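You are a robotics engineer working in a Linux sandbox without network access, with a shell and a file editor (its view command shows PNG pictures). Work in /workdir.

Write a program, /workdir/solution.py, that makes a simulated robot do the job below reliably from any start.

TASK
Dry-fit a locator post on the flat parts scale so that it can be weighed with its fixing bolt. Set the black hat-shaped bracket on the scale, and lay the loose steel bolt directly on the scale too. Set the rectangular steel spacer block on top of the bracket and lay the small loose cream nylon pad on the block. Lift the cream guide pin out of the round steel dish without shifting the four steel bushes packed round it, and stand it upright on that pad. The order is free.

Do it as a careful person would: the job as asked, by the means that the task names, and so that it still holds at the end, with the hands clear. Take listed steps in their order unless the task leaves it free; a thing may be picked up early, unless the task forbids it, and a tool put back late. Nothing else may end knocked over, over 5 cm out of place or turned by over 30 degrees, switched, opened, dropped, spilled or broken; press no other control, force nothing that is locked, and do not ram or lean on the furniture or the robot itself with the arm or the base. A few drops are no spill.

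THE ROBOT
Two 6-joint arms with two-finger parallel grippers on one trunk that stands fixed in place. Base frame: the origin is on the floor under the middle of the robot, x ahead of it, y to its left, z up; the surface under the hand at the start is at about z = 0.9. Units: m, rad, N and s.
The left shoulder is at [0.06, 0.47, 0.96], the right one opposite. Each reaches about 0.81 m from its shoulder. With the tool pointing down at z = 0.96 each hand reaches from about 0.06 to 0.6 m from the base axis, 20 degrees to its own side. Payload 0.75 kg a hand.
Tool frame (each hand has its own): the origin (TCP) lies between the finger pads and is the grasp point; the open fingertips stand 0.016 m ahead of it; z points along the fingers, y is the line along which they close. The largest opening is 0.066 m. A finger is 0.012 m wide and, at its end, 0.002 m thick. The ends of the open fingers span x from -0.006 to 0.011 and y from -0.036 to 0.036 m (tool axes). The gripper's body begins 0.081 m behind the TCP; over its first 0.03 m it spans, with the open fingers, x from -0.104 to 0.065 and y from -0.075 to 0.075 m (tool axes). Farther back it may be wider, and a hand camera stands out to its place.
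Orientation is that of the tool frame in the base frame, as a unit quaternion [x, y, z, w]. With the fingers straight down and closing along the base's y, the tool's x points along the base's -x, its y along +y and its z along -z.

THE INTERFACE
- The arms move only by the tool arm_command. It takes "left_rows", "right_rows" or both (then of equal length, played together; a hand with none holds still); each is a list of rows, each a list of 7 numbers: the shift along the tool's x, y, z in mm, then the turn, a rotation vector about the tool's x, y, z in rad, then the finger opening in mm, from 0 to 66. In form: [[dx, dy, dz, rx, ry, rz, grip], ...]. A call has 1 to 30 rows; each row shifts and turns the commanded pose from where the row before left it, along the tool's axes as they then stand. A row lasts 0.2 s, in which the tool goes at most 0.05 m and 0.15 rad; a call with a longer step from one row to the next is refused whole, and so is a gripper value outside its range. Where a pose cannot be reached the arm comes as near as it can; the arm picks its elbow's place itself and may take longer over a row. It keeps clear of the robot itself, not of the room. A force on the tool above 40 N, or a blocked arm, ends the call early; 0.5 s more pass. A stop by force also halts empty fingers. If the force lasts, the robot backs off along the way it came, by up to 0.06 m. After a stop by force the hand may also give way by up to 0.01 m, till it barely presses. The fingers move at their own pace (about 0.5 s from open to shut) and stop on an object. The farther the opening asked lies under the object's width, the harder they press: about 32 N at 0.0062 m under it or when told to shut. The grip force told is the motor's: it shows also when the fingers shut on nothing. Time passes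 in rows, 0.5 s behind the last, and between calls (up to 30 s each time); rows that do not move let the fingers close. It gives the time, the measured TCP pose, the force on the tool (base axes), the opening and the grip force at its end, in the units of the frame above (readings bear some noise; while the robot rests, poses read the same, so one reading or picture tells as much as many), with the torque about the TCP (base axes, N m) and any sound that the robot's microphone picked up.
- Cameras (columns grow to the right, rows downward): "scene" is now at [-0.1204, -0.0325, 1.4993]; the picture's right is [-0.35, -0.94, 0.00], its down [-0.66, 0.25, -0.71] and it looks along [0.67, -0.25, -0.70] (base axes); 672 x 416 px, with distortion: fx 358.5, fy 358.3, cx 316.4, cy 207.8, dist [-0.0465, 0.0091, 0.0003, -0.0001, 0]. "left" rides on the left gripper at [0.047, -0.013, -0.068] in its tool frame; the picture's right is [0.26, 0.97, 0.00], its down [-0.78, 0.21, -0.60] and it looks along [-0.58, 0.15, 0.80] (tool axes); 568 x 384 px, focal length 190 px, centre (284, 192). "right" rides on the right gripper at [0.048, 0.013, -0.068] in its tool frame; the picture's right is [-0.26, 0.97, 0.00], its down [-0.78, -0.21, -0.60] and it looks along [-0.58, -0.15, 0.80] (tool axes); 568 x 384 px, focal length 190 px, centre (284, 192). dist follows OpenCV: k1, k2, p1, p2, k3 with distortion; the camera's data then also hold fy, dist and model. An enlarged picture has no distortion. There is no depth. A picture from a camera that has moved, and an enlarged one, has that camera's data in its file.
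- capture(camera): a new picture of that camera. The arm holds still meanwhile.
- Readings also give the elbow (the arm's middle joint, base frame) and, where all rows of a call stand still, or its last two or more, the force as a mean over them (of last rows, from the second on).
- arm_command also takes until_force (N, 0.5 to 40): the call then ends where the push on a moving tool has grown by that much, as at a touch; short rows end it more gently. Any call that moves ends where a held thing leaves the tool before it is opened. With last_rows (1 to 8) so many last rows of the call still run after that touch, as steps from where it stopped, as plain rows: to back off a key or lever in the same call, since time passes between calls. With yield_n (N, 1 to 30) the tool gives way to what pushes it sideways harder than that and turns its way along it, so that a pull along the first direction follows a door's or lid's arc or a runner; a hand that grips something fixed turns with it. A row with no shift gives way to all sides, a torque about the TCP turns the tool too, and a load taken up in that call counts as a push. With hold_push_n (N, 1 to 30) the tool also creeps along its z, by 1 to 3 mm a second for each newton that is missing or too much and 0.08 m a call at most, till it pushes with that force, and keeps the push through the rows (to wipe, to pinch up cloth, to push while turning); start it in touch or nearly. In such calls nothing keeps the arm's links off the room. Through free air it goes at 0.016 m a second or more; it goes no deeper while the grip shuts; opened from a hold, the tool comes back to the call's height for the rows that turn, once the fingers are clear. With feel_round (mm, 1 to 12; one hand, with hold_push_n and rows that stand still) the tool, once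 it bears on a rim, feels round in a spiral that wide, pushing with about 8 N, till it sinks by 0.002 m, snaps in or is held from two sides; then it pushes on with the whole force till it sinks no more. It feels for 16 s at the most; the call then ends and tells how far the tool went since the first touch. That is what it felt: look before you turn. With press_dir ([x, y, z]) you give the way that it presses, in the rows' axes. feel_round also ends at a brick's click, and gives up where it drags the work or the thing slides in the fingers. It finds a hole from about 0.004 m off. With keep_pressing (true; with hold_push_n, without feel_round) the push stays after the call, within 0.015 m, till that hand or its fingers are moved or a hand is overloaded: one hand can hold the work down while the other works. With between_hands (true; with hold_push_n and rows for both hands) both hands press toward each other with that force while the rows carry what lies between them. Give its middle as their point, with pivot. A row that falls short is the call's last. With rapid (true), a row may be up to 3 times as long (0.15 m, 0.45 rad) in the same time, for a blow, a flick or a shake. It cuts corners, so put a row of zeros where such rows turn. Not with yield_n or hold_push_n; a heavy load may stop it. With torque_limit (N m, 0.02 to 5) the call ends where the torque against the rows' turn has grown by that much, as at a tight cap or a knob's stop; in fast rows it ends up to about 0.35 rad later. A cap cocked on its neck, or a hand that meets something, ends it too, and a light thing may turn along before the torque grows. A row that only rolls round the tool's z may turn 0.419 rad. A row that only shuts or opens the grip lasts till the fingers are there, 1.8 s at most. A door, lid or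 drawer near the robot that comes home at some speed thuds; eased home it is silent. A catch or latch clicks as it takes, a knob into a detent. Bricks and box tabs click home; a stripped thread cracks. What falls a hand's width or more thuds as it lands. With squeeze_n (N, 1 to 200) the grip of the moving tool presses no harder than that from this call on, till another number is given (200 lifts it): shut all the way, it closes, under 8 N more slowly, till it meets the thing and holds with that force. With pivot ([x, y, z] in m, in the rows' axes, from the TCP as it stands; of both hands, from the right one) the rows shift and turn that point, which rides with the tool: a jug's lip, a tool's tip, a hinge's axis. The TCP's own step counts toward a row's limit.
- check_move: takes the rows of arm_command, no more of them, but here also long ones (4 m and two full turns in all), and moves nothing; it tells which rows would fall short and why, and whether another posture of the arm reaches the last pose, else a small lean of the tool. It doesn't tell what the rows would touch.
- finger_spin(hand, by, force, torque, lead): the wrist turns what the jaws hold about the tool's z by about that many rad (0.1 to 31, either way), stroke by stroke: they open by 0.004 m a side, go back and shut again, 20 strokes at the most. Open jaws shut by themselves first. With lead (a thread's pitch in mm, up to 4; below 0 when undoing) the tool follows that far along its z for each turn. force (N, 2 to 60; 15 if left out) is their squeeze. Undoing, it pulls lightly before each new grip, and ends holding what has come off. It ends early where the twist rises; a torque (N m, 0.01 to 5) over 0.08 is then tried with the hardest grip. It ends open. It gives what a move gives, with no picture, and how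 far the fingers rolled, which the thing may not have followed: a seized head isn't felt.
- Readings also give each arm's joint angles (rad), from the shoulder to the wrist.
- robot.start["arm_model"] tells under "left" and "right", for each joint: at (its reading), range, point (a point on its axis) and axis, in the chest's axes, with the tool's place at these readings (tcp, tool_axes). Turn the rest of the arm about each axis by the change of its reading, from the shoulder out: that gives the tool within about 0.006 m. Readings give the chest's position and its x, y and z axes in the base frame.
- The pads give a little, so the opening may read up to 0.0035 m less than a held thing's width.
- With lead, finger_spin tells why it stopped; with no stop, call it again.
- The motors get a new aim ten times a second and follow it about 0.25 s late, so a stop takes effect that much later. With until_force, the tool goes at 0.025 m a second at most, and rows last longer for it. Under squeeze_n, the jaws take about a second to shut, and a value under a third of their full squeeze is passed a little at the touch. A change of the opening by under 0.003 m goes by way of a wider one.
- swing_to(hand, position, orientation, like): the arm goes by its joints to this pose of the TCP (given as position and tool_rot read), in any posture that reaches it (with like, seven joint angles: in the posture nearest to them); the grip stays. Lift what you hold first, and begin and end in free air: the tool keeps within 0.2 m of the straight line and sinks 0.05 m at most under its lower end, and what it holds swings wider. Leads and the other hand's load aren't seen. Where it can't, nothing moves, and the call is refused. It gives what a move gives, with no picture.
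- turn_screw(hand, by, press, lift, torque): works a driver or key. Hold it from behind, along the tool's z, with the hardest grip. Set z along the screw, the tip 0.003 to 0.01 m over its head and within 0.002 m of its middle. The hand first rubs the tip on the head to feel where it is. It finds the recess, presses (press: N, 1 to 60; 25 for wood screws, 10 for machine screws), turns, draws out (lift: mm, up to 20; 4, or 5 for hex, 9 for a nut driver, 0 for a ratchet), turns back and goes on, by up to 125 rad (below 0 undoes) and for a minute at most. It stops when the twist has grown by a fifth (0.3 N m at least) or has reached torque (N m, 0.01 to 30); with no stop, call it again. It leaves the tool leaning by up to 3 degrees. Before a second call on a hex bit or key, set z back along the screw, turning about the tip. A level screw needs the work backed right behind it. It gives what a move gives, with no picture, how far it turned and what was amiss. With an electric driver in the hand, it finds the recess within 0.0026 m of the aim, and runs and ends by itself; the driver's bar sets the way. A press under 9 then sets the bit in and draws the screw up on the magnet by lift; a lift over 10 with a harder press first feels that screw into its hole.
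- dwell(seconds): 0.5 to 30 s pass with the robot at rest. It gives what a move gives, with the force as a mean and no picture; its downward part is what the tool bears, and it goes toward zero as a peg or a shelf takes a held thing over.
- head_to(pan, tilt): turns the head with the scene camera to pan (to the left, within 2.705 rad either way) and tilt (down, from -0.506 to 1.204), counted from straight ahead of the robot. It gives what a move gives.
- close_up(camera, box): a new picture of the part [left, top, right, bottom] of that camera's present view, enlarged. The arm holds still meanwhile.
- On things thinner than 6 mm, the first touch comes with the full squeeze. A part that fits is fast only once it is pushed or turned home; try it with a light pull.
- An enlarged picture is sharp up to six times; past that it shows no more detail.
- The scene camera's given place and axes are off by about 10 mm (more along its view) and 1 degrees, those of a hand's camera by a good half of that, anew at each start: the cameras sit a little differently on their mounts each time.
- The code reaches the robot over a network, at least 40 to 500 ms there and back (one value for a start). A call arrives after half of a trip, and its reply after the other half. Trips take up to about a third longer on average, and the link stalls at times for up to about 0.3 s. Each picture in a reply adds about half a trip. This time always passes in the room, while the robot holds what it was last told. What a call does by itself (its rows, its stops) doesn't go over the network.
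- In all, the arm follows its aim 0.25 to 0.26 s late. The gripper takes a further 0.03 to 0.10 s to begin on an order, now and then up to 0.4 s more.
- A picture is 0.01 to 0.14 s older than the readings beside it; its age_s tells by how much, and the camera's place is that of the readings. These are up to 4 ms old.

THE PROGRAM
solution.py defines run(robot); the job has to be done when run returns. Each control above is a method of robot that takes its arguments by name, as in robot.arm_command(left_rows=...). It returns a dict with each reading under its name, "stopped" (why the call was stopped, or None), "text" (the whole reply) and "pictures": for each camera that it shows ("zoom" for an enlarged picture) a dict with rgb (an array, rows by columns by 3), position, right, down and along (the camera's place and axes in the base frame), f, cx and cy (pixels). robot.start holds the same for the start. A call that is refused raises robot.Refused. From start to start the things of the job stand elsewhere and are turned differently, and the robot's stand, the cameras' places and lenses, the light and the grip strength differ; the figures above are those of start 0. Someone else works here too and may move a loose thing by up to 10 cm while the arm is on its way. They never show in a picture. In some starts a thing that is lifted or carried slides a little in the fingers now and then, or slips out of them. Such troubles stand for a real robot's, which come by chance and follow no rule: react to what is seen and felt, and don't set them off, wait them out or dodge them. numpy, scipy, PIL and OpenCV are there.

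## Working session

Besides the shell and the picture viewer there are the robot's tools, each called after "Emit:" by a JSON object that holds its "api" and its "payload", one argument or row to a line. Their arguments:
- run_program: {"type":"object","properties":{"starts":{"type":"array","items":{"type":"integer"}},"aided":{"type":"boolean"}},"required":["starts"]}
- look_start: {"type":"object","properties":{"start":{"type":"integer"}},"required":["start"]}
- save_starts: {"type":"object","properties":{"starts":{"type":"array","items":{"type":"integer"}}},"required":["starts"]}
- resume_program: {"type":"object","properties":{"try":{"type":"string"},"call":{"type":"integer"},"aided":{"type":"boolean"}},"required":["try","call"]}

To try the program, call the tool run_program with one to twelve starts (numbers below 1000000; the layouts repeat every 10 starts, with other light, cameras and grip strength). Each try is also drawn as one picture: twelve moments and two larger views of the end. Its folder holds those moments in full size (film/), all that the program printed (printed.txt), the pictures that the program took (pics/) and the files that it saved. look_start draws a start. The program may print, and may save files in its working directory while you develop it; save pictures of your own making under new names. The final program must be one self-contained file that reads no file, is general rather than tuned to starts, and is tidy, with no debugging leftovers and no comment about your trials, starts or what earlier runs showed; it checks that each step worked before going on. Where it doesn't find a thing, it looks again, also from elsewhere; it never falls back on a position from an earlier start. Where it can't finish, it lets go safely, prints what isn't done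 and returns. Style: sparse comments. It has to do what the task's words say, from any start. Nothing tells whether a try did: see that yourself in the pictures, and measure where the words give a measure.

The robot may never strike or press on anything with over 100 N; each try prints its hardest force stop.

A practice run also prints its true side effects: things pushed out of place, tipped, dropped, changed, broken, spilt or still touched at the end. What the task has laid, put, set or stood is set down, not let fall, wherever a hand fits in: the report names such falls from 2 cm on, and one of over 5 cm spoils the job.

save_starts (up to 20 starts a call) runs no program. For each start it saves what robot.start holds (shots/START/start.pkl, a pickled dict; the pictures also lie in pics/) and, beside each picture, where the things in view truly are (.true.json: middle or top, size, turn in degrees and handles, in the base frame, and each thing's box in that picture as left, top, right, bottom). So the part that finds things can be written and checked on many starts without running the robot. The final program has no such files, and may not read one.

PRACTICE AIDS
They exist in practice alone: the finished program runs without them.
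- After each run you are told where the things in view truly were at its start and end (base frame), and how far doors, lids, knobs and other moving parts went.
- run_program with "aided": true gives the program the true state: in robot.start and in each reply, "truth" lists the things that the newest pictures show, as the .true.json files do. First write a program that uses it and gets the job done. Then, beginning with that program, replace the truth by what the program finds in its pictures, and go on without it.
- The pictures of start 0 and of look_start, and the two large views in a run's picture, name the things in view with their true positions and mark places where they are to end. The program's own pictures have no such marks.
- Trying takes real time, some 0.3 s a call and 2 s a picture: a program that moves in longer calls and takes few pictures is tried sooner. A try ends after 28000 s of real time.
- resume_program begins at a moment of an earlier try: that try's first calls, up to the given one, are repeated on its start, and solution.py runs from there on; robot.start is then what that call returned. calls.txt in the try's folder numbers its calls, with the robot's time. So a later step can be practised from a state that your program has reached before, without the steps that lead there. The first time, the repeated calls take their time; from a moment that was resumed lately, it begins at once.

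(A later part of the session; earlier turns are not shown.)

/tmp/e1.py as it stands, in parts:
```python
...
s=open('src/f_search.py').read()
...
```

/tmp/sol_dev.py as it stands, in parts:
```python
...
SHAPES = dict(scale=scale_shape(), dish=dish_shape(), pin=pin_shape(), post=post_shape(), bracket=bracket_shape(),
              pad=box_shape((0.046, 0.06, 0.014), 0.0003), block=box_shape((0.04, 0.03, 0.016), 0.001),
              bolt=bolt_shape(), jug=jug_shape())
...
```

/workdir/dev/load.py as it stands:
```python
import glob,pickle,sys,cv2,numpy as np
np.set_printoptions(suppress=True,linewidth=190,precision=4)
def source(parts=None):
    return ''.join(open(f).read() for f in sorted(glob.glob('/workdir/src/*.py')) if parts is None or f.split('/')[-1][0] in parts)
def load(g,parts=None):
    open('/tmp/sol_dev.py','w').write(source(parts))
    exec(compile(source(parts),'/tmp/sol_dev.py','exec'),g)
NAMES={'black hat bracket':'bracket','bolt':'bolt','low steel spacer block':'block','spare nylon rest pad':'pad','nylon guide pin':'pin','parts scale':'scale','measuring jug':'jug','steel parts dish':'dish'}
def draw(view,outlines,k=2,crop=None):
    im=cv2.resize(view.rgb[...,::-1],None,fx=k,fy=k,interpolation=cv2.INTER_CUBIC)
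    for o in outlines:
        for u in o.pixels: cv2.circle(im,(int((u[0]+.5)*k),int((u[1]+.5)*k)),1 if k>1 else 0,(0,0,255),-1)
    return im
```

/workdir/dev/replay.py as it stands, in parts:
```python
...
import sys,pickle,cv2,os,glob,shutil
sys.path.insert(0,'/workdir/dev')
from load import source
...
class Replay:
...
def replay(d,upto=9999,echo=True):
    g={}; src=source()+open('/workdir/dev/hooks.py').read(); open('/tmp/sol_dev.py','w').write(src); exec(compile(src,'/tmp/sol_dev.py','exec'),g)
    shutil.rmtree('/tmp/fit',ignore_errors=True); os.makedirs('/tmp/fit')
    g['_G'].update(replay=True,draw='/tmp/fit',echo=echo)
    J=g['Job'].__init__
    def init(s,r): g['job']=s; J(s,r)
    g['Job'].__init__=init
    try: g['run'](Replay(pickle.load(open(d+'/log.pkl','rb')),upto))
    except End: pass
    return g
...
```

Emit:
{"api": "run_program", "payload": {
  "starts": [40,41,42,43,44,45,46,47,48,49,50,51]
}}

```text
start 40: the program ran to its end; ended at 308 s after 131 calls; force stops 0; side effects: none; picture: runs/016_start40/film.png
truly, at the start (base frame, m): black hat bracket middle [0.371, -0.284, 0.911], turned 108.0 degrees; parts scale pan top [0.44, -0.05, 0.918], turned 90.0 degrees; bolt middle [0.34, -0.407, 0.909], turned 107.0 degrees; low steel spacer block middle [0.484, -0.18, 0.908], turned 117.0 degrees; spare nylon rest pad middle [0.584, -0.251, 0.907], turned -162.0 degrees; nylon guide pin middle [0.468, 0.15, 0.969], turned 90.0 degrees; steel spacer bush middle [0.468, 0.188, 0.929], turned 90.0 degrees; steel spacer bush middle [0.468, 0.112, 0.929], turned 90.0 degrees; steel spacer bush middle [0.43, 0.15, 0.929], turned 90.0 degrees; steel spacer bush middle [0.506, 0.15, 0.929], turned 90.0 degrees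; parts scale middle [0.458, -0.05, 0.909], turned 90.0 degrees; steel parts dish middle [0.468, 0.15, 0.921], turned 90.0 degrees; measuring jug middle [0.44, -0.58, 0.972], turned 120.0 degrees
truly, at the end (base frame, m): black hat bracket middle [0.42, -0.05, 0.929], turned 90.0 degrees; parts scale pan top [0.44, -0.05, 0.918], turned 90.0 degrees; bolt middle [0.49, -0.082, 0.927], turned -90.0 degrees; low steel spacer block middle [0.42, -0.047, 0.948], turned 90.0 degrees; spare nylon rest pad middle [0.42, -0.047, 0.963], turned -91.0 degrees; nylon guide pin middle [0.419, -0.048, 1.025], turned 119.0 degrees; steel spacer bush middle [0.468, 0.188, 0.929], turned 90.0 degrees; steel spacer bush middle [0.468, 0.112, 0.929], turned 90.0 degrees; steel spacer bush middle [0.43, 0.15, 0.929], turned 90.0 degrees; steel spacer bush middle [0.506, 0.15, 0.929], turned 90.0 degrees; measuring jug middle [0.44, -0.58, 0.972], turned 120.0 degrees; lid middle [0.46, -0.85, 1.16], turned 110.0 degrees
truly, parts that move: parts scale tare button slides from 0 (shut) to 2 (open) mm: -0 at the start, -0 to -0 on the way, -0 at the end
calls 132 real 728 {'capture': 67, 'close_up': 31, 'arm_command': 370} []

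start 41: the program ran to its end; ended at 426 s after 162 calls; force stops 0; side effects: none; picture: runs/016_start41/film.png
truly, at the start (base frame, m): black hat bracket middle [0.47, -0.282, 0.911], turned -33.0 degrees; parts scale pan top [0.487, 0.0, 0.918], turned 90.0 degrees; bolt middle [0.383, -0.127, 0.909], turned 150.0 degrees; low steel spacer block middle [0.366, -0.19, 0.908], turned -129.0 degrees; spare nylon rest pad middle [0.704, -0.167, 0.907], turned 166.0 degrees; nylon guide pin middle [0.515, 0.2, 0.969], turned 90.0 degrees; steel spacer bush middle [0.515, 0.238, 0.929], turned 90.0 degrees; steel spacer bush middle [0.515, 0.162, 0.929], turned 90.0 degrees; steel spacer bush middle [0.477, 0.2, 0.929], turned 90.0 degrees; steel spacer bush middle [0.553, 0.2, 0.929], turned 90.0 degrees; parts scale middle [0.505, 0.0, 0.909], turned 90.0 degrees; steel parts dish middle [0.515, 0.2, 0.921], turned 90.0 degrees; parts scale tare button middle [0.591, 0.055, 0.919], slid to -0.0 (shut 0.0, open 0.002); measuring jug middle [0.49, -0.53, 0.972], turned 120.0 degrees
truly, at the end (base frame, m): black hat bracket middle [0.467, -0.009, 0.929], turned 89.0 degrees; parts scale pan top [0.487, 0.0, 0.918], turned 90.0 degrees; bolt middle [0.536, -0.03, 0.927], turned -91.0 degrees; low steel spacer block middle [0.467, -0.003, 0.948], turned -2.0 degrees; spare nylon rest pad middle [0.468, -0.004, 0.963], turned 178.0 degrees; nylon guide pin middle [0.469, -0.006, 1.025], turned 103.0 degrees; steel spacer bush middle [0.515, 0.238, 0.929], turned 90.0 degrees; steel spacer bush middle [0.515, 0.162, 0.929], turned 90.0 degrees; steel spacer bush middle [0.477, 0.2, 0.929], turned 90.0 degrees; steel spacer bush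 middle [0.553, 0.2, 0.929], turned 90.0 degrees; measuring jug middle [0.49, -0.53, 0.972], turned 120.0 degrees; lid middle [0.51, -0.8, 1.16], turned 110.0 degrees
truly, parts that move: parts scale tare button slides from 0 (shut) to 2 (open) mm: -0 at the start, -0 to -0 on the way, -0 at the end
the right arm stopped: stopped in row 15 (right hand): the held thing left the tool; the commanded pose is now the measured one
calls 163 real 903 {'swing_to': 7, 'capture': 83, 'close_up': 58, 'arm_command': 474} ['[27] TROUBLE the right arm stopped: stopped in row 15 (right hand): the held thing left the tool; the commanded pose is now the measured one']

start 42: the program ran to its end; ended at 423 s after 188 calls; force stops 0; side effects: none; picture: runs/016_start42/film.png
truly, at the start (base frame, m): black hat bracket middle [0.453, -0.41, 0.911], turned -179.0 degrees; parts scale pan top [0.384, -0.05, 0.918], turned 90.0 degrees; bolt middle [0.312, -0.256, 0.909], turned -89.0 degrees; low steel spacer block middle [0.396, -0.21, 0.908], turned -120.0 degrees; spare nylon rest pad middle [0.534, -0.285, 0.907], turned 110.0 degrees; nylon guide pin middle [0.412, 0.15, 0.969], turned 90.0 degrees; steel spacer bush middle [0.412, 0.188, 0.929], turned 90.0 degrees; steel spacer bush middle [0.412, 0.112, 0.929], turned 90.0 degrees; steel spacer bush middle [0.374, 0.15, 0.929], turned 90.0 degrees; steel spacer bush middle [0.45, 0.15, 0.929], turned 90.0 degrees; measuring jug middle [0.44, -0.58, 0.972], turned 120.0 degrees; steel parts dish middle [0.412, 0.15, 0.921], turned 90.0 degrees; lid middle [0.46, -0.85, 1.16], turned 110.0 degrees; parts scale middle [0.402, -0.05, 0.909], turned 90.0 degrees; deionised water jug middle [0.46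, -0.85, 1.034], turned 110.0 degrees
truly, at the end (base frame, m): black hat bracket middle [0.375, -0.082, 0.929], turned 180.0 degrees; parts scale pan top [0.384, -0.05, 0.918], turned 90.0 degrees; bolt middle [0.366, -0.012, 0.927], turned 179.0 degrees; low steel spacer block middle [0.379, -0.08, 0.948], turned 180.0 degrees; spare nylon rest pad middle [0.38, -0.08, 0.963], turned 89.0 degrees; nylon guide pin middle [0.379, -0.079, 1.025], turned 29.0 degrees; steel spacer bush middle [0.412, 0.188, 0.929], turned 90.0 degrees; steel spacer bush middle [0.412, 0.112, 0.929], turned 90.0 degrees; steel spacer bush middle [0.374, 0.15, 0.929], turned 90.0 degrees; steel spacer bush middle [0.45, 0.15, 0.929], turned 90.0 degrees; measuring jug middle [0.44, -0.58, 0.972], turned 120.0 degrees; lid middle [0.46, -0.85, 1.16], turned 110.0 degrees; steel parts dish middle [0.412, 0.15, 0.921], turned 90.0 degrees
truly, parts that move: parts scale tare button slides from 0 (shut) to 2 (open) mm: -0 at the start, -0 to -0 on the way, -0 at the end
the right arm stopped: stopped in row 19 (right hand): the held thing left the tool; the commanded pose is now the measured one
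the right arm stopped: stopped in row 15 (right hand): the held thing left the tool; the commanded pose is now the measured one
calls 189 real 1002 {'swing_to': 6, 'capture': 70, 'close_up': 114, 'arm_command': 461} ['[30] TROUBLE the right arm stopped: stopped in row 19 (right hand): the held thing left the tool; the commanded pose is now the measured one', '[56] TROUBLE the right arm stopped: stopped in row 15 (right hand): the held thing left the tool; the commanded pose is now the measured one']

start 43: the program ran to its end; ended at 381 s after 140 calls; force stops 0; side effects: none; picture: runs/016_start43/film.png
truly, at the start (base frame, m): black hat bracket middle [0.551, -0.357, 0.911], turned -1.0 degrees; parts scale pan top [0.492, -0.115, 0.918], turned 90.0 degrees; bolt middle [0.346, -0.339, 0.909], turned -104.0 degrees; low steel spacer block middle [0.49, -0.253, 0.908], turned 166.0 degrees; spare nylon rest pad middle [0.611, -0.266, 0.907], turned 167.0 degrees; nylon guide pin middle [0.52, 0.085, 0.969], turned 90.0 degrees; steel spacer bush middle [0.52, 0.123, 0.929], turned 90.0 degrees; steel spacer bush middle [0.52, 0.047, 0.929], turned 90.0 degrees; steel spacer bush middle [0.482, 0.085, 0.929], turned 90.0 degrees; steel spacer bush middle [0.558, 0.085, 0.929], turned 90.0 degrees; measuring jug middle [0.44, -0.53, 0.972], turned 120.0 degrees; parts scale middle [0.51, -0.115, 0.909], turned 90.0 degrees
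truly, at the end (base frame, m): black hat bracket middle [0.481, -0.075, 0.929], turned 0.0 degrees; parts scale pan top [0.492, -0.115, 0.918], turned 90.0 degrees; bolt middle [0.472, -0.154, 0.927], turned 179.0 degrees; low steel spacer block middle [0.483, -0.068, 0.948], turned 179.0 degrees; spare nylon rest pad middle [0.482, -0.069, 0.963], turned 178.0 degrees; nylon guide pin middle [0.485, -0.071, 1.025], turned 119.0 degrees; steel spacer bush middle [0.52, 0.123, 0.929], turned 90.0 degrees; steel spacer bush middle [0.52, 0.047, 0.929], turned 90.0 degrees; steel spacer bush middle [0.482, 0.085, 0.929], turned 90.0 degrees; steel spacer bush middle [0.558, 0.085, 0.929], turned 90.0 degrees; measuring jug middle [0.44, -0.53, 0.972], turned 120.0 degrees; lid middle [0.46, -0.8, 1.16], turned 110.0 degrees; deionised water jug middle [0.46, -0.8, 1.034], turned 110.0 degrees
truly, parts that move: parts scale tare button slides from 0 (shut) to 2 (open) mm: -0 at the start, -0 to -0 on the way, -0 at the end
the bracket has shifted
calls 141 real 801 {'capture': 84, 'close_up': 34, 'arm_command': 426} ['[23] TROUBLE the bracket has shifted']

start 44: the program ran to its end; ended at 301 s after 134 calls; force stops 0; side effects: none; picture: runs/016_start44/film.png
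truly, at the start (base frame, m): black hat bracket middle [0.545, -0.284, 0.911], turned -129.0 degrees; parts scale pan top [0.421, -0.05, 0.918], turned 90.0 degrees; bolt middle [0.315, -0.381, 0.909], turned 112.0 degrees; low steel spacer block middle [0.396, -0.254, 0.908], turned -86.0 degrees; spare nylon rest pad middle [0.546, -0.185, 0.907], turned -179.0 degrees; nylon guide pin middle [0.449, 0.15, 0.969], turned 90.0 degrees; steel spacer bush middle [0.449, 0.188, 0.929], turned 90.0 degrees; steel spacer bush middle [0.449, 0.112, 0.929], turned 90.0 degrees; steel spacer bush middle [0.411, 0.15, 0.929], turned 90.0 degrees; steel spacer bush middle [0.487, 0.15, 0.929], turned 90.0 degrees; parts scale middle [0.439, -0.05, 0.909], turned 90.0 degrees; steel parts dish middle [0.449, 0.15, 0.921], turned 90.0 degrees; parts scale tare button middle [0.525, 0.005, 0.919], slid to -0.0 (shut 0.0, open 0.002); measuring jug middle [0.44, -0.58, 0.972], turned 120.0 degrees
truly, at the end (base frame, m): black hat bracket middle [0.422, -0.039, 0.929], turned 180.0 degrees; parts scale pan top [0.421, -0.05, 0.918], turned 90.0 degrees; bolt middle [0.4, -0.097, 0.927], turned 178.0 degrees; low steel spacer block middle [0.423, -0.038, 0.948], turned -91.0 degrees; spare nylon rest pad middle [0.423, -0.039, 0.963], turned 179.0 degrees; nylon guide pin middle [0.423, -0.038, 1.025], turned 105.0 degrees; steel spacer bush middle [0.449, 0.188, 0.929], turned 90.0 degrees; steel spacer bush middle [0.449, 0.112, 0.929], turned 90.0 degrees; steel spacer bush middle [0.411, 0.15, 0.929], turned 90.0 degrees; steel spacer bush middle [0.487, 0.15, 0.929], turned 90.0 degrees; measuring jug middle [0.44, -0.58, 0.972], turned 120.0 degrees; lid middle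 [0.46, -0.85, 1.16], turned 110.0 degrees; steel parts dish middle [0.449, 0.15, 0.921], turned 90.0 degrees
truly, parts that move: parts scale tare button slides from 0 (shut) to 2 (open) mm: -0 at the start, -0 to -0 on the way, -0 at the end
calls 135 real 720 {'capture': 70, 'close_up': 37, 'arm_command': 347} []

start 45: the program ran to its end; ended at 328 s after 145 calls; force stops 0; side effects: none; picture: runs/016_start45/film.png
truly, at the start (base frame, m): black hat bracket middle [0.556, -0.382, 0.911], turned 134.0 degrees; parts scale pan top [0.492, -0.099, 0.918], turned 90.0 degrees; bolt middle [0.386, -0.403, 0.909], turned 66.0 degrees; low steel spacer block middle [0.479, -0.289, 0.908], turned 83.0 degrees; spare nylon rest pad middle [0.565, -0.279, 0.907], turned 130.0 degrees; nylon guide pin middle [0.52, 0.101, 0.969], turned 90.0 degrees; steel spacer bush middle [0.52, 0.139, 0.929], turned 90.0 degrees; steel spacer bush middle [0.52, 0.063, 0.929], turned 90.0 degrees; steel spacer bush middle [0.482, 0.101, 0.929], turned 90.0 degrees; measuring jug middle [0.44, -0.58, 0.972], turned 120.0 degrees; parts scale middle [0.51, -0.099, 0.909], turned 90.0 degrees; steel parts dish middle [0.52, 0.101, 0.921], turned 90.0 degrees
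truly, at the end (base frame, m): black hat bracket middle [0.484, -0.068, 0.929], turned -180.0 degrees; parts scale pan top [0.492, -0.099, 0.918], turned 90.0 degrees; bolt middle [0.474, -0.149, 0.927], turned -2.0 degrees; low steel spacer block middle [0.487, -0.061, 0.948], turned 179.0 degrees; spare nylon rest pad middle [0.486, -0.061, 0.963], turned 89.0 degrees; nylon guide pin middle [0.487, -0.06, 1.025], turned 117.0 degrees; steel spacer bush middle [0.52, 0.139, 0.929], turned 90.0 degrees; steel spacer bush middle [0.52, 0.063, 0.929], turned 90.0 degrees; steel spacer bush middle [0.482, 0.101, 0.929], turned 90.0 degrees; steel spacer bush middle [0.558, 0.101, 0.929], turned 90.0 degrees; measuring jug middle [0.44, -0.58, 0.972], turned 120.0 degrees; lid middle [0.46, -0.85, 1.16], turned 110.0 degrees
truly, parts that move: parts scale tare button slides from 0 (shut) to 2 (open) mm: -0 at the start, -0 to -0 on the way, -0 at the end
the bolt has shifted
calls 146 real 815 {'capture': 62, 'close_up': 48, 'arm_command': 391} ['[48] TROUBLE the bolt has shifted']

start 46: the program ran to its end; ended at 407 s after 182 calls; force stops 0; side effects: none; picture: runs/016_start46/film.png
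truly, at the start (base frame, m): black hat bracket middle [0.485, -0.346, 0.911], turned 31.0 degrees; parts scale pan top [0.492, -0.091, 0.918], turned 90.0 degrees; bolt middle [0.396, -0.374, 0.909], turned -103.0 degrees; low steel spacer block middle [0.346, -0.19, 0.908], turned -131.0 degrees; spare nylon rest pad middle [0.71, -0.234, 0.907], turned -178.0 degrees; nylon guide pin middle [0.52, 0.109, 0.969], turned 90.0 degrees; steel spacer bush middle [0.52, 0.147, 0.929], turned 90.0 degrees; steel spacer bush middle [0.52, 0.071, 0.929], turned 90.0 degrees; steel spacer bush middle [0.482, 0.109, 0.929], turned 90.0 degrees; measuring jug middle [0.44, -0.58, 0.972], turned 120.0 degrees; parts scale middle [0.51, -0.091, 0.909], turned 90.0 degrees
truly, at the end (base frame, m): black hat bracket middle [0.464, -0.081, 0.929], turned 90.0 degrees; parts scale pan top [0.492, -0.091, 0.918], turned 90.0 degrees; bolt middle [0.534, -0.122, 0.927], turned -92.0 degrees; low steel spacer block middle [0.468, -0.081, 0.948], turned 180.0 degrees; spare nylon rest pad middle [0.468, -0.079, 0.963], turned 179.0 degrees; nylon guide pin middle [0.469, -0.079, 1.025], turned 150.0 degrees; steel spacer bush middle [0.52, 0.147, 0.929], turned 90.0 degrees; steel spacer bush middle [0.52, 0.071, 0.929], turned 90.0 degrees; steel spacer bush middle [0.482, 0.109, 0.929], turned 90.0 degrees; steel spacer bush middle [0.558, 0.109, 0.929], turned 90.0 degrees; measuring jug middle [0.44, -0.58, 0.972], turned 120.0 degrees; lid middle [0.46, -0.85, 1.16], turned 110.0 degrees
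truly, parts that move: parts scale tare button slides from 0 (shut) to 2 (open) mm: -0 at the start, -0 to -0 on the way, -0 at the end
the bolt is not where it was
the right arm stopped: stopped in row 11 (right hand): the held thing left the tool; the commanded pose is now the measured one
calls 183 real 907 {'capture': 73, 'close_up': 74, 'arm_command': 461} ['[49] TROUBLE the bolt is not where it was', '[70] TROUBLE the right arm stopped: stopped in row 11 (right hand): the held thing left the tool; the commanded pose is now the measured one']

start 47: the program ran to its end; ended at 327 s after 138 calls; force stops 0; side effects: none; picture: runs/016_start47/film.png
truly, at the start (base frame, m): black hat bracket middle [0.469, -0.323, 0.911], turned 96.0 degrees; parts scale pan top [0.423, -0.05, 0.918], turned 90.0 degrees; bolt middle [0.372, -0.365, 0.909], turned -147.0 degrees; low steel spacer block middle [0.534, -0.209, 0.908], turned 10.0 degrees; spare nylon rest pad middle [0.617, -0.204, 0.907], turned 133.0 degrees; nylon guide pin middle [0.451, 0.15, 0.969], turned 90.0 degrees; steel spacer bush middle [0.451, 0.188, 0.929], turned 90.0 degrees; steel spacer bush middle [0.451, 0.112, 0.929], turned 90.0 degrees; steel spacer bush middle [0.413, 0.15, 0.929], turned 90.0 degrees; steel spacer bush middle [0.489, 0.15, 0.929], turned 90.0 degrees; measuring jug middle [0.44, -0.58, 0.972], turned 120.0 degrees; parts scale middle [0.441, -0.05, 0.909], turned 90.0 degrees; steel parts dish middle [0.451, 0.15, 0.921], turned 90.0 degrees
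truly, at the end (base frame, m): black hat bracket middle [0.403, -0.049, 0.929], turned 90.0 degrees; parts scale pan top [0.423, -0.05, 0.918], turned 90.0 degrees; bolt middle [0.472, -0.08, 0.927], turned -91.0 degrees; low steel spacer block middle [0.404, -0.043, 0.948], turned 90.0 degrees; spare nylon rest pad middle [0.404, -0.043, 0.963], turned 90.0 degrees; nylon guide pin middle [0.401, -0.043, 1.025], turned 99.0 degrees; steel spacer bush middle [0.451, 0.188, 0.929], turned 90.0 degrees; steel spacer bush middle [0.451, 0.112, 0.929], turned 90.0 degrees; steel spacer bush middle [0.413, 0.15, 0.929], turned 90.0 degrees; steel spacer bush middle [0.489, 0.15, 0.929], turned 90.0 degrees; measuring jug middle [0.44, -0.58, 0.972], turned 120.0 degrees; lid middle [0.46, -0.85, 1.16], turned 110.0 degrees
truly, parts that move: parts scale tare button slides from 0 (shut) to 2 (open) mm: -0 at the start, -0 to -0 on the way, -0 at the end
the bolt has shifted
calls 139 real 793 {'capture': 64, 'close_up': 28, 'arm_command': 397} ['[43] TROUBLE the bolt has shifted']

start 48: the program ran to its end; ended at 319 s after 131 calls; force stops 0; side effects: none; picture: runs/016_start48/film.png
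truly, at the start (base frame, m): black hat bracket middle [0.5, -0.203, 0.911], turned 107.0 degrees; parts scale pan top [0.455, -0.05, 0.918], turned 90.0 degrees; bolt middle [0.317, -0.327, 0.909], turned 26.0 degrees; low steel spacer block middle [0.45, -0.344, 0.908], turned -16.0 degrees; spare nylon rest pad middle [0.631, -0.252, 0.907], turned -20.0 degrees; nylon guide pin middle [0.483, 0.15, 0.969], turned 90.0 degrees; steel spacer bush middle [0.483, 0.188, 0.929], turned 90.0 degrees; steel spacer bush middle [0.483, 0.112, 0.929], turned 90.0 degrees; steel spacer bush middle [0.445, 0.15, 0.929], turned 90.0 degrees; steel spacer bush middle [0.521, 0.15, 0.929], turned 90.0 degrees; measuring jug middle [0.44, -0.58, 0.972], turned 120.0 degrees; steel parts dish middle [0.483, 0.15, 0.921], turned 90.0 degrees; parts scale middle [0.473, -0.05, 0.909], turned 90.0 degrees
truly, at the end (base frame, m): black hat bracket middle [0.434, -0.05, 0.929], turned 90.0 degrees; parts scale pan top [0.455, -0.05, 0.918], turned 90.0 degrees; bolt middle [0.496, -0.081, 0.927], turned 88.0 degrees; low steel spacer block middle [0.437, -0.05, 0.948], turned -90.0 degrees; spare nylon rest pad middle [0.437, -0.05, 0.963], turned 0.0 degrees; nylon guide pin middle [0.438, -0.049, 1.025], turned 45.0 degrees; steel spacer bush middle [0.483, 0.188, 0.929], turned 90.0 degrees; steel spacer bush middle [0.483, 0.112, 0.929], turned 90.0 degrees; steel spacer bush middle [0.445, 0.15, 0.929], turned 90.0 degrees; steel spacer bush middle [0.521, 0.15, 0.929], turned 90.0 degrees; measuring jug middle [0.44, -0.58, 0.972], turned 120.0 degrees; lid middle [0.46, -0.85, 1.16], turned 110.0 degrees
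truly, parts that move: parts scale tare button slides from 0 (shut) to 2 (open) mm: -0 at the start, -0 to -0 on the way, -0 at the end
calls 132 real 757 {'capture': 71, 'close_up': 31, 'arm_command': 376} []

start 49: the program ran to its end; ended at 314 s after 135 calls; force stops 0; side effects: none; picture: runs/016_start49/film.png
truly, at the start (base frame, m): black hat bracket middle [0.534, -0.399, 0.911], turned 88.0 degrees; parts scale pan top [0.437, -0.05, 0.918], turned 90.0 degrees; bolt middle [0.306, -0.385, 0.909], turned -138.0 degrees; low steel spacer block middle [0.338, -0.261, 0.908], turned -89.0 degrees; spare nylon rest pad middle [0.547, -0.24, 0.907], turned -169.0 degrees; nylon guide pin middle [0.465, 0.15, 0.969], turned 90.0 degrees; steel spacer bush middle [0.465, 0.188, 0.929], turned 90.0 degrees; steel spacer bush middle [0.465, 0.112, 0.929], turned 90.0 degrees; steel spacer bush middle [0.427, 0.15, 0.929], turned 90.0 degrees; steel spacer bush middle [0.503, 0.15, 0.929], turned 90.0 degrees; measuring jug middle [0.44, -0.58, 0.972], turned 120.0 degrees; parts scale middle [0.455, -0.05, 0.909], turned 90.0 degrees; steel parts dish middle [0.465, 0.15, 0.921], turned 90.0 degrees
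truly, at the end (base frame, m): black hat bracket middle [0.439, -0.059, 0.929], turned 180.0 degrees; parts scale pan top [0.437, -0.05, 0.918], turned 90.0 degrees; bolt middle [0.405, 0.0, 0.927], turned -1.0 degrees; low steel spacer block middle [0.44, -0.055, 0.948], turned -1.0 degrees; spare nylon rest pad middle [0.439, -0.054, 0.963], turned 179.0 degrees; nylon guide pin middle [0.441, -0.057, 1.025], turned 104.0 degrees; steel spacer bush middle [0.465, 0.188, 0.929], turned 90.0 degrees; steel spacer bush middle [0.465, 0.112, 0.929], turned 90.0 degrees; steel spacer bush middle [0.427, 0.15, 0.929], turned 90.0 degrees; steel spacer bush middle [0.503, 0.15, 0.929], turned 90.0 degrees; measuring jug middle [0.44, -0.58, 0.972], turned 120.0 degrees; lid middle [0.46, -0.85, 1.16], turned 110.0 degrees
truly, parts that move: parts scale tare button slides from 0 (shut) to 2 (open) mm: -0 at the start, -0 to -0 on the way, -0 at the end
calls 136 real 693 {'capture': 54, 'close_up': 34, 'arm_command': 352} []

start 50: the program ran to its end; ended at 346 s after 140 calls; force stops 0; side effects: none; picture: runs/016_start50/film.png
truly, at the start (base frame, m): black hat bracket middle [0.371, -0.284, 0.911], turned 108.0 degrees; parts scale pan top [0.44, -0.05, 0.918], turned 90.0 degrees; bolt middle [0.34, -0.407, 0.909], turned 107.0 degrees; low steel spacer block middle [0.484, -0.18, 0.908], turned 117.0 degrees; spare nylon rest pad middle [0.584, -0.251, 0.907], turned -162.0 degrees; nylon guide pin middle [0.468, 0.15, 0.969], turned 90.0 degrees; steel spacer bush middle [0.468, 0.188, 0.929], turned 90.0 degrees; steel spacer bush middle [0.468, 0.112, 0.929], turned 90.0 degrees; steel spacer bush middle [0.43, 0.15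, 0.929], turned 90.0 degrees; steel spacer bush middle [0.506, 0.15, 0.929], turned 90.0 degrees; measuring jug middle [0.44, -0.58, 0.972], turned 120.0 degrees; steel parts dish middle [0.468, 0.15, 0.921], turned 90.0 degrees; parts scale middle [0.458, -0.05, 0.909], turned 90.0 degrees
truly, at the end (base frame, m): black hat bracket middle [0.44, -0.059, 0.929], turned 0.0 degrees; parts scale pan top [0.44, -0.05, 0.918], turned 90.0 degrees; bolt middle [0.411, -0.001, 0.927], turned 179.0 degrees; low steel spacer block middle [0.443, -0.059, 0.948], turned 1.0 degrees; spare nylon rest pad middle [0.442, -0.059, 0.963], turned 1.0 degrees; nylon guide pin middle [0.444, -0.061, 1.025], turned 104.0 degrees; steel spacer bush middle [0.468, 0.188, 0.929], turned 90.0 degrees; steel spacer bush middle [0.468, 0.112, 0.929], turned 90.0 degrees; steel spacer bush middle [0.43, 0.15, 0.929], turned 90.0 degrees; steel spacer bush middle [0.506, 0.15, 0.929], turned 90.0 degrees; measuring jug middle [0.44, -0.58, 0.972], turned 120.0 degrees; lid middle [0.46, -0.85, 1.16], turned 110.0 degrees
truly, parts that move: parts scale tare button slides from 0 (shut) to 2 (open) mm: -0 at the start, -0 to -0 on the way, -0 at the end
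the pad has shifted
the pad has shifted
calls 141 real 796 {'capture': 67, 'close_up': 30, 'arm_command': 428} ['[86] TROUBLE the pad has shifted', '[96] TROUBLE the pad has shifted']

start 51: the program ran to its end; ended at 334 s after 138 calls; force stops 0; side effects: none; picture: runs/016_start51/film.png
truly, at the start (base frame, m): black hat bracket middle [0.47, -0.282, 0.911], turned -33.0 degrees; parts scale pan top [0.487, 0.0, 0.918], turned 90.0 degrees; bolt middle [0.383, -0.127, 0.909], turned 150.0 degrees; low steel spacer block middle [0.366, -0.19, 0.908], turned -129.0 degrees; spare nylon rest pad middle [0.704, -0.167, 0.907], turned 166.0 degrees; nylon guide pin middle [0.515, 0.2, 0.969], turned 90.0 degrees; steel spacer bush middle [0.515, 0.238, 0.929], turned 90.0 degrees; steel spacer bush middle [0.515, 0.162, 0.929], turned 90.0 degrees; steel spacer bush middle [0.477, 0.2, 0.929], turned 90.0 degrees; steel spacer bush middle [0.553, 0.2, 0.929], turned 90.0 degrees; parts scale middle [0.505, 0.0, 0.909], turned 90.0 degrees; steel parts dish middle [0.515, 0.2, 0.921], turned 90.0 degrees; parts scale tare button middle [0.591, 0.055, 0.919], slid to -0.0 (shut 0.0, open 0.002); measuring jug middle [0.49, -0.53, 0.972], turned 120.0 degrees
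truly, at the end (base frame, m): black hat bracket middle [0.466, -0.011, 0.929], turned 89.0 degrees; parts scale pan top [0.487, 0.0, 0.918], turned 90.0 degrees; bolt middle [0.537, -0.029, 0.927], turned -91.0 degrees; low steel spacer block middle [0.466, -0.01, 0.948], turned -1.0 degrees; spare nylon rest pad middle [0.465, -0.009, 0.963], turned -93.0 degrees; nylon guide pin middle [0.464, -0.01, 1.025], turned 115.0 degrees; steel spacer bush middle [0.515, 0.238, 0.929], turned 90.0 degrees; steel spacer bush middle [0.515, 0.162, 0.929], turned 90.0 degrees; steel spacer bush middle [0.477, 0.2, 0.929], turned 90.0 degrees; steel spacer bush middle [0.553, 0.2, 0.929], turned 90.0 degrees; measuring jug middle [0.49, -0.53, 0.972], turned 120.0 degrees; lid middle [0.51, -0.8, 1.16], turned 110.0 degrees
truly, parts that move: parts scale tare button slides from 0 (shut) to 2 (open) mm: -0 at the start, -0 to -0 on the way, -0 at the end
calls 139 real 782 {'capture': 64, 'close_up': 32, 'arm_command': 405} []
```

```bash
cd /workdir; for s in 43 47; do a=$(grep -n "plan block" runs/016_start$s/trace.txt | tail -1 | cut -d: -f1); sed -n "$a,+17p" runs/016_start$s/trace.txt | sed 's/ q \[.*F / F /' | cut -c1-210; echo; done
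```

```text
[72] plan block right cost 0.0 (0.0) w 0.0394 [ 492.6 -259.2  959.5] pitch 32 yaw 76 -> [485.6 -79.4 958.2] pitch 33 yaw 90
[73] drive right 180mm miss [-0.8 -0.  -0.3] F [-3.9 -2.4 -6.1]
[74] see right  scale 0.88 dish 0.82 pin 0.85 bracket 0.88 block 0.87 inhand[ 0.3  0.1 -0.5][-0.7 -0.3 -0.2] | tool moved [ 0.3 -0.8 -0.1][0.1 0.  0. ]
[75] drive right 15mm miss [ 0.7 -0.8  0.7] F [-6.6 -5.3 -5.8]
[76] see right  scale 0.89 dish 0.75 pin 0.83 bracket 0.89 block 0.96 inhand[-0.   0.1 -0.1][-0.3  0.1 -0.2] | tool moved [-0.1 -0.  -0.2][0.  0.1 0. ]
[77] drive right 9mm miss [0.5 1.  2.3] F [14.4  8.3  3.2]
[78] drive right 3mm miss [0.4 0.8 3.2] F [9.4 4.5 0.4]
[79] drive right 4mm miss [-0.6  1.8  4.2] F [8.6 4.8 2.4]
[80] see right  scale 0.92 dish 0.79 pin 0.70 bracket 0.87 block 0.99 inhand[-0.1  0.  -0. ][-0.1 -0.  -0.1] | tool moved [-0.  -0.   0.1][0. 0. 0.]
[81] fingers (0.061399999999999996,) 0.0614 0.0
[82] drive right 54mm miss [0.7 1.3 0.7] F [6.1 3.1 0.8]
[83] see right  scale 0.94 dish 0.92 pin 0.92 bracket 0.91 block 0.94 | tool moved [ 0.1 -0.2  0.3][-0. -0.  0.]
[83] plan pad right cost 2.6 (2.6) w 0.06 [ 607.9 -265.9  918.1] pitch 40 yaw -13 -> [486.8 -75.5 973.9] pitch 40 yaw 90
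[85] drive right 206mm miss [-0.4 -0.  -2.5] F [9.1 6.2 2.4]
[86] fingers (0.066,) 0.0659 0.1
[87] see right  post 0.87 scale 0.97 pad 0.98 | tool moved [-0.3  0.1 -0.4][0.1 0.1 0.2]
[88] drive right 51mm miss [-1.2 -0.1 -0.6] F [-3.3 -1.8 -4.3]
[89] see right  post 0.84 scale 0.86 pad 0.94 | tool moved [ 0. -0. -0.][-0.   0.   0.1]

[72] plan block right cost 0.0 (0.0) w 0.0296 [ 534.8 -214.   961.7] pitch 22 yaw 9 -> [406.8 -55.2 960.7] pitch 22 yaw 90
[74] drive right 209mm miss [ 0.7 -0.5  0.6] F [ 0.6  0.  -2. ]
[75] see right  scale 0.81 dish 0.78 pin 0.73 bracket 0.95 block 0.96 inhand[0.9 0.1 0.8][-0.2  0.2 -0.1] bolt 0.84 | tool moved [-0.3 -0.4  0.4][-0.   0.2  0. ]
[76] drive right 15mm miss [-0.3  1.1 -0.1] F [ 6.7  6.9 -0.6]
[77] see right  scale 0.90 dish 0.76 pin 0.69 bracket 0.92 block 0.90 inhand[ 0.4  0.2 -0.4][-0.2  0.3  0. ] bolt 0.74 | tool moved [ 0.1 -0.1 -0. ][0. 0. 0.]
[78] drive right 8mm miss [0.1 1.6 4. ] F [14.3 12.8  6.4]
[79] drive right 5mm miss [0.7 1.2 5. ] F [-5.3 -4.5 -4.7]
[80] drive right 6mm miss [1.3 1.2 5.4] F [8.3 6.8 4.3]
[81] see right  scale 0.98 dish 0.73 pin 0.72 bracket 0.91 block 0.93 inhand[0.6 0.2 0.7][-0.2  1.6  0.1] bolt 0.77 | tool moved [-0.1 -0.1  0. ][ 0. -0. -0.]
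[82] fingers (0.0516,) 0.0513 0.1
[83] drive right 56mm miss [1.  0.6 0.1] F [-2.2 -2.6 -2.1]
[84] see right  scale 0.90 dish 0.83 pin 0.60 bracket 0.93 block 0.90 bolt 0.77 | tool moved [ 0.3 -0.2  0.3][ 0.1 -0.   0.1]
[84] plan pad right cost 0.0 (0.0) w 0.046 [ 616.7 -211.7  918.7] pitch 32 yaw 43 -> [403.  -46.4 974.9] pitch 32 yaw -1
[85] drive right 258mm miss [-1.2 -0.4 -2.9] F [-10.1  -3.4  -6.4]
[86] fingers (0.066,) 0.066 0.0
[87] see right  post 0.76 scale 0.69 pad 0.89 | tool moved [ 0.1 -0.4 -0. ][ 0.  -0.1  0. ]
[88] drive right 52mm miss [0.4 0.5 1. ] F [13.5  5.   2.3]
[89] see right  post 0.57 scale 0.88 pad 0.94 | tool moved [ 0.1  0.3 -0.1][-0.   0.2  0.1]
```

View /workdir/runs/016_start43/film.png

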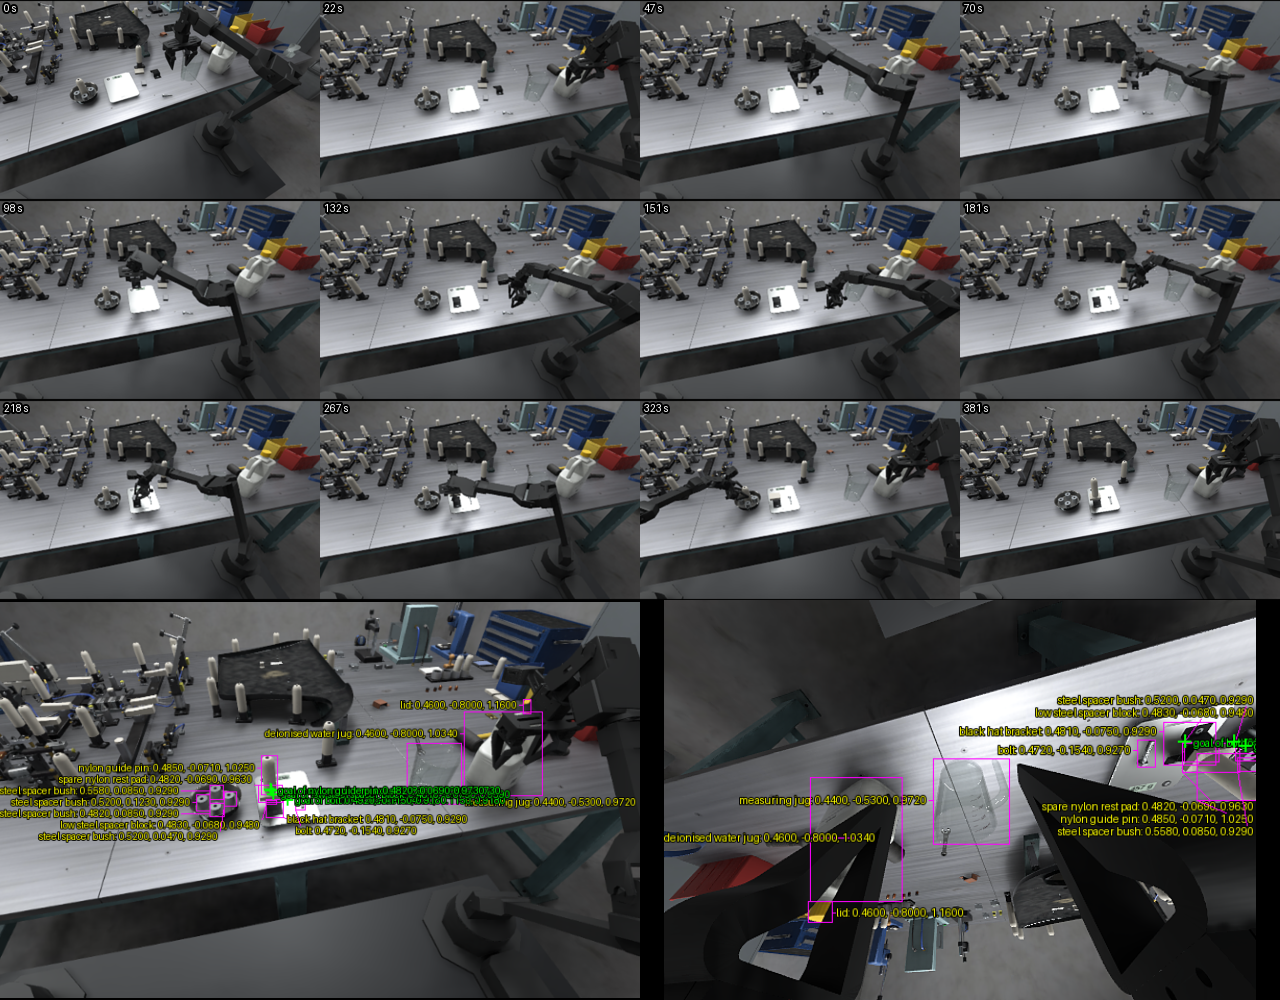

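```bash
cd /workdir && cat > /tmp/d3.py <<'EOF'
import re,glob,numpy as np
np.set_printoptions(suppress=True,precision=1)
SUP=dict(block='bracket',pad='block',pin='pad')
for name in SUP:
    print(name)
    for f in sorted(glob.glob('runs/01[1245]_*/trace.txt')):
        rows=[]
        for l in open(f):
            m=re.search(name+r' [\d.]+\[([^\]]*)\] inhand',l); s=re.search(r'(?:%s|bracket) [\d.]+\[([^\]]*)\]'%SUP[name],l)
            if m and s: rows.append(np.array(m[1].split(),float)-np.array(s[1].split(),float))
        if len(rows)>=2: print('  ',f.split('/')[1],*rows[-3:])
EOF
python3 /tmp/d3.py | cut -c1-110 | head -64
```

```text
block
   011_start1 [ 0.1 -2.5  1.2] [-0.4 -3.   1.5] [-0.5 -1.9  1.3]
   011_start2 [-1.  -0.7  1.5] [-1.4 -0.9  2.2] [-1.5 -1.   1.6]
   011_start3 [-0.7  0.7  1. ] [-1.3  0.5  1. ] [-1.1  0.5  0.6]
   011_start6 [-1.2  1.4  1.1] [-2.1  1.4  1.9] [-2.2  0.8  0.8]
   012_start11 [ 0.3 -0.7  1. ] [ 0.  -0.9  1.2] [ 0.  -1.   1.5]
   012_start12 [-1.5 -2.   1.1] [-1.8 -2.4  1.8] [-2.2 -2.1  1.6]
   012_start5 [-0.5 -2.4  1.7] [-1.1 -2.3  2. ] [-1.  -2.4  1.7]
   012_start7 [-0.7 -0.5  1. ] [-1.  -1.5  1.4] [-0.8 -1.4  1.8]
   012_start8 [ 0.1 -0.8  2. ] [-0.6 -2.1  1.6] [-1.  -1.6  2. ]
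   012_start9 [-0.7 -1.2  1.9] [-1.  -1.8  3.4] [-0.7 -1.6  1.9]
   014_start30 [-0.2  0.1  0.2] [0.1 0.  0.9] [-0.1 -0.9  0.6]
   014_start32 [-1.4 -0.9  1.4] [-1.4 -2.3  1.1] [-1.3 -2.4  1.6]
   014_start33 [-1.1  0.4  0.2] [-1.2  0.6  0.7] [-1.4  0.1  0.9]
   014_start34 [-1.2 -0.1  1. ] [-1.3 -0.8  2. ] [-0.9 -1.3  1.5]
   014_start35 [-0.1 -0.5  1. ] [-0.9 -1.9  1.5] [-0.3 -1.2  1.8]
   014_start37 [-0.1  0.6  1.2] [-0.1 -0.1  0.7] [-0.1 -0.3  0.5]
   014_start38 [-1.  -0.3  0.3] [-1.7  0.3  1.1] [-1.3 -0.1  1.1]
   014_start39 [-0.2 -2.3  1.7] [-0.3 -1.3  1.4] [-0.4 -0.6  1. ]
   015_start30 [-0.7 -1.5  1.4] [-0.9 -1.9  1.3] [-0.4 -1.3  1.7]
   015_start33 [-0.2  0.4  0.4] [-0.4  1.   0.6] [-0.7  1.   0.8]
   015_start34 [-0.8 -0.5  0.7] [-0.7 -1.3  0.8] [-0.4 -1.   1.4]
   015_start36 [-0.8  0.2  1.1] [-1.1  0.3  0.7] [-2.1  1.1  1.7]
pad
   011_start1 [ 0.2 -4.4  0.8] [ 0.9 -4.   0.8] [ 1.2 -4.4  1.3]
   011_start2 [-0.4  0.3  0.2] [-0.5  0.6  0.5] [-0.9  0.5  0.5]
   011_start3 [ 0.9 -0.5 -0.5] [-0.1 -0.7 -0.3] [ 0.8 -0.4  0. ]
   011_start6 [-1.1  0.8  0.6] [-2.8  0.2  1.6] [-3.6 -0.4  1.5]
   012_start11 [ 0.5 -2.2  1.4] [-0.1 -3.8  1.2] [ 0.8 -3.3  1.8]
   012_start12 [-0.4  0.4  0.3] [-1.1 -0.7  0.5] [-0.3 -0.4  0.4]
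   012_start5 [0.3 0.8 0.3] [-0.2  0.5  0.1] [-0.2  0.4  0.3]
   012_start7 [ 0.   0.  -0.4] [-0.5  0.  -0.2] [-0.6  0.   0.1]
   012_start8 [ 0.7 -2.9  2.5] [ 0.8 -3.2  2.6] [-0.4  0.   0.4]
   012_start9 [-1.1  0.3  0.8] [-0.6 -0.1  0.6] [-1.  -0.6  0.6]
   014_start30 [ 0.5  0.5 -0.6] [0.7 0.1 0.2] [ 0.8 -0.8  1.3]
   014_start32 [-0.3 -0.1 -0.3] [-0.8 -0.5 -0.4] [-0.3 -0.5  0.1]
   014_start33 [-0.3 -0.3  0.8] [ 0.4  0.2 -0.4] [ 0.4 -0.2  0.3]
   014_start34 [-0.2  0.2  0. ] [ 0.1 -0.1 -0.4] [0.4 0.6 0.2]
   014_start35 [0.4 0.8 0.2] [ 0.8  0.4 -0.7] [0.4 0.4 0. ]
   014_start37 [1.1 0.2 0.4] [ 1.  -0.7 -0.4] [ 1.2 -0.8  0. ]
   014_start38 [-0.4  0.   0.2] [-0.7  0.1  0.7] [-0.2 -0.2  0.6]
   014_start39 [-0.6 -0.3  0.4] [ 0.  -0.1  0.4] [0.3 0.7 0. ]
   015_start30 [-0.4  1.  -0.3] [ 0.2  0.6 -0.1] [ 0.5  0.1 -0.3]
   015_start33 [-0.2 -0.5  0. ] [ 0.2  0.5 -0.2] [0.  0.1 0.6]
   015_start34 [0.  0.3 0.4] [0.5 0.7 0.2] [0.3 0.  0. ]
   015_start36 [-3.3 -1.2  1.1] [-4.5 -1.6  1.7] [-3.  -1.3  1.7]
pin
   011_start2 [ 0.1 -0.4  1.1] [ 0.  -0.1  0.8] [-0.3 -0.2  0.5]
   011_start3 [-0.6  0.1  0.1] [0.1 0.1 0. ] [-0.4 -0.5  0.4]
   011_start6 [ 1.  -0.2  0.3] [ 0.9 -0.2 -0.1] [0.  0.6 0.5]
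   012_start11 [ 0.2 -0.5 -0.5] [ 0.9 -0.5  0.3] [0.7 0.1 0.5]
   012_start12 [ 1.2  0.3 -1.4] [-0.2 -0.7  0.5] [-0.1 -1.5  0.1]
   012_start5 [ 0.9 -0.3  0.2] [0.9 0.  0.5] [0.6 0.2 0.3]
   012_start7 [-0.7  0.3 -0.2] [-1.  -0.5  0. ] [ 0.3 -0.7  0.4]
   012_start8 [0.3 0.  1. ] [ 0.9 -0.3 -0.2] [0.1 0.  0.3]
   012_start9 [-0.4 -0.2  0.9] [ 0.  -0.2  0.7] [-0.4 -0.7  0.1]
   014_start30 [-0.5 -0.5 -0.5] [-0.1 -1.1  0.4] [ 0.4 -1.1 -0.3]
   014_start32 [ 0.3 -0.7  0.2] [ 0.4 -0.1 -0.1] [ 0.2 -0.3  0.5]
   014_start35 [-0.9 -0.4 -0.9] [-1.2  0.2 -0.8] [-1.   0.1 -0.8]
   014_start37 [ 0.8 -1.3 -0.9] [ 0.7 -1.1  0.6] [ 0.8 -1.2  0.1]
   014_start38 [0.5 0.  0.5] [-0.3 -0.6  0.4] [-0.4 -0.2  0.4]
   014_start39 [0.9 0.9 0.9] [ 0.8 -0.1  0.5] [0.7 0.7 0.2]
   015_start30 [-0.7  0.8 -0.5] [-0.1  0.4  1. ] [ 0.9 -1.2  0.5]
   015_start36 [ 0.2 -1.8  0.4] [ 1.2 -0.8  0.5] [ 0.7 -0.6  0.1]
```

```bash
cd /workdir && cat > /tmp/d4.py <<'EOF'
import sys,re,pickle,io,contextlib,numpy as np
sys.path.insert(0,'/workdir/dev')
import replay as RP
from load import source
def one(a):
    run,bevel=a; g={}
    src=(source()+open('/workdir/dev/hooks.py').read()).replace('(0.04, 0.03, 0.016), 0.001)',f'(0.04, 0.03, 0.016), {bevel})'); exec(compile(src,'x','exec'),g)
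    g['_G'].update(replay=True)
    with contextlib.redirect_stdout(io.StringIO()):
        try: g['run'](RP.Replay(pickle.load(open(run+'/log.pkl','rb')),110))
        except RP.End: pass
    rows=[];ag=[]
    for l in g['_G']['out']:
        m=re.search(r'block ([\d.]+)\[([^\]]*)\] inhand',l); s=re.search(r'bracket [\d.]+\[([^\]]*)\]',l)
        if m and s: rows.append(np.array(m[2].split(),float)-np.array(s[1].split(),float))
        ag+=[float(x) for x in re.findall(r'block ([\d.]+)',l)]
    return f"{run} bevel {bevel} n {len(ag)} agree {np.mean(ag):.3f} "+' '.join(str(r.round(1)) for r in rows[-3:])
from multiprocessing import Pool
with Pool(2) as p:
    for r in p.imap(one,[(r,b) for r in sys.argv[1:] for b in (.001,.0003,0)]): print(r,flush=True)
EOF
OMP_NUM_THREADS=1 timeout 560 python3 /tmp/d4.py runs/015_start33 runs/015_start34 runs/016_start47 runs/016_start43
```

```text
runs/015_start33 bevel 0.001 n 20 agree 0.847 [-0.2  0.5  0.4] [-0.4  1.   0.6] [-0.7  1.   0.8]
runs/015_start33 bevel 0.0003 n 20 agree 0.832 [ 0.9  0.3 -0.5] [ 0.5  0.8 -0.3] [ 0.4  0.9 -0.1]
runs/015_start33 bevel 0 n 9 agree 0.783 
runs/015_start34 bevel 0.001 n 35 agree 0.741 [-0.7 -0.4  0.7] [-0.8 -1.3  0.7] [-0.4 -1.   1.3]
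runs/015_start34 bevel 0.0003 n 2 agree 0.710 
runs/015_start34 bevel 0 n 2 agree 0.690 
runs/016_start47 bevel 0.001 n 25 agree 0.796 
runs/016_start47 bevel 0.0003 n 25 agree 0.780 
runs/016_start47 bevel 0 n 4 agree 0.573 
runs/016_start43 bevel 0.001 n 27 agree 0.767 
runs/016_start43 bevel 0.0003 n 21 agree 0.754 
runs/016_start43 bevel 0 n 15 agree 0.735 
```

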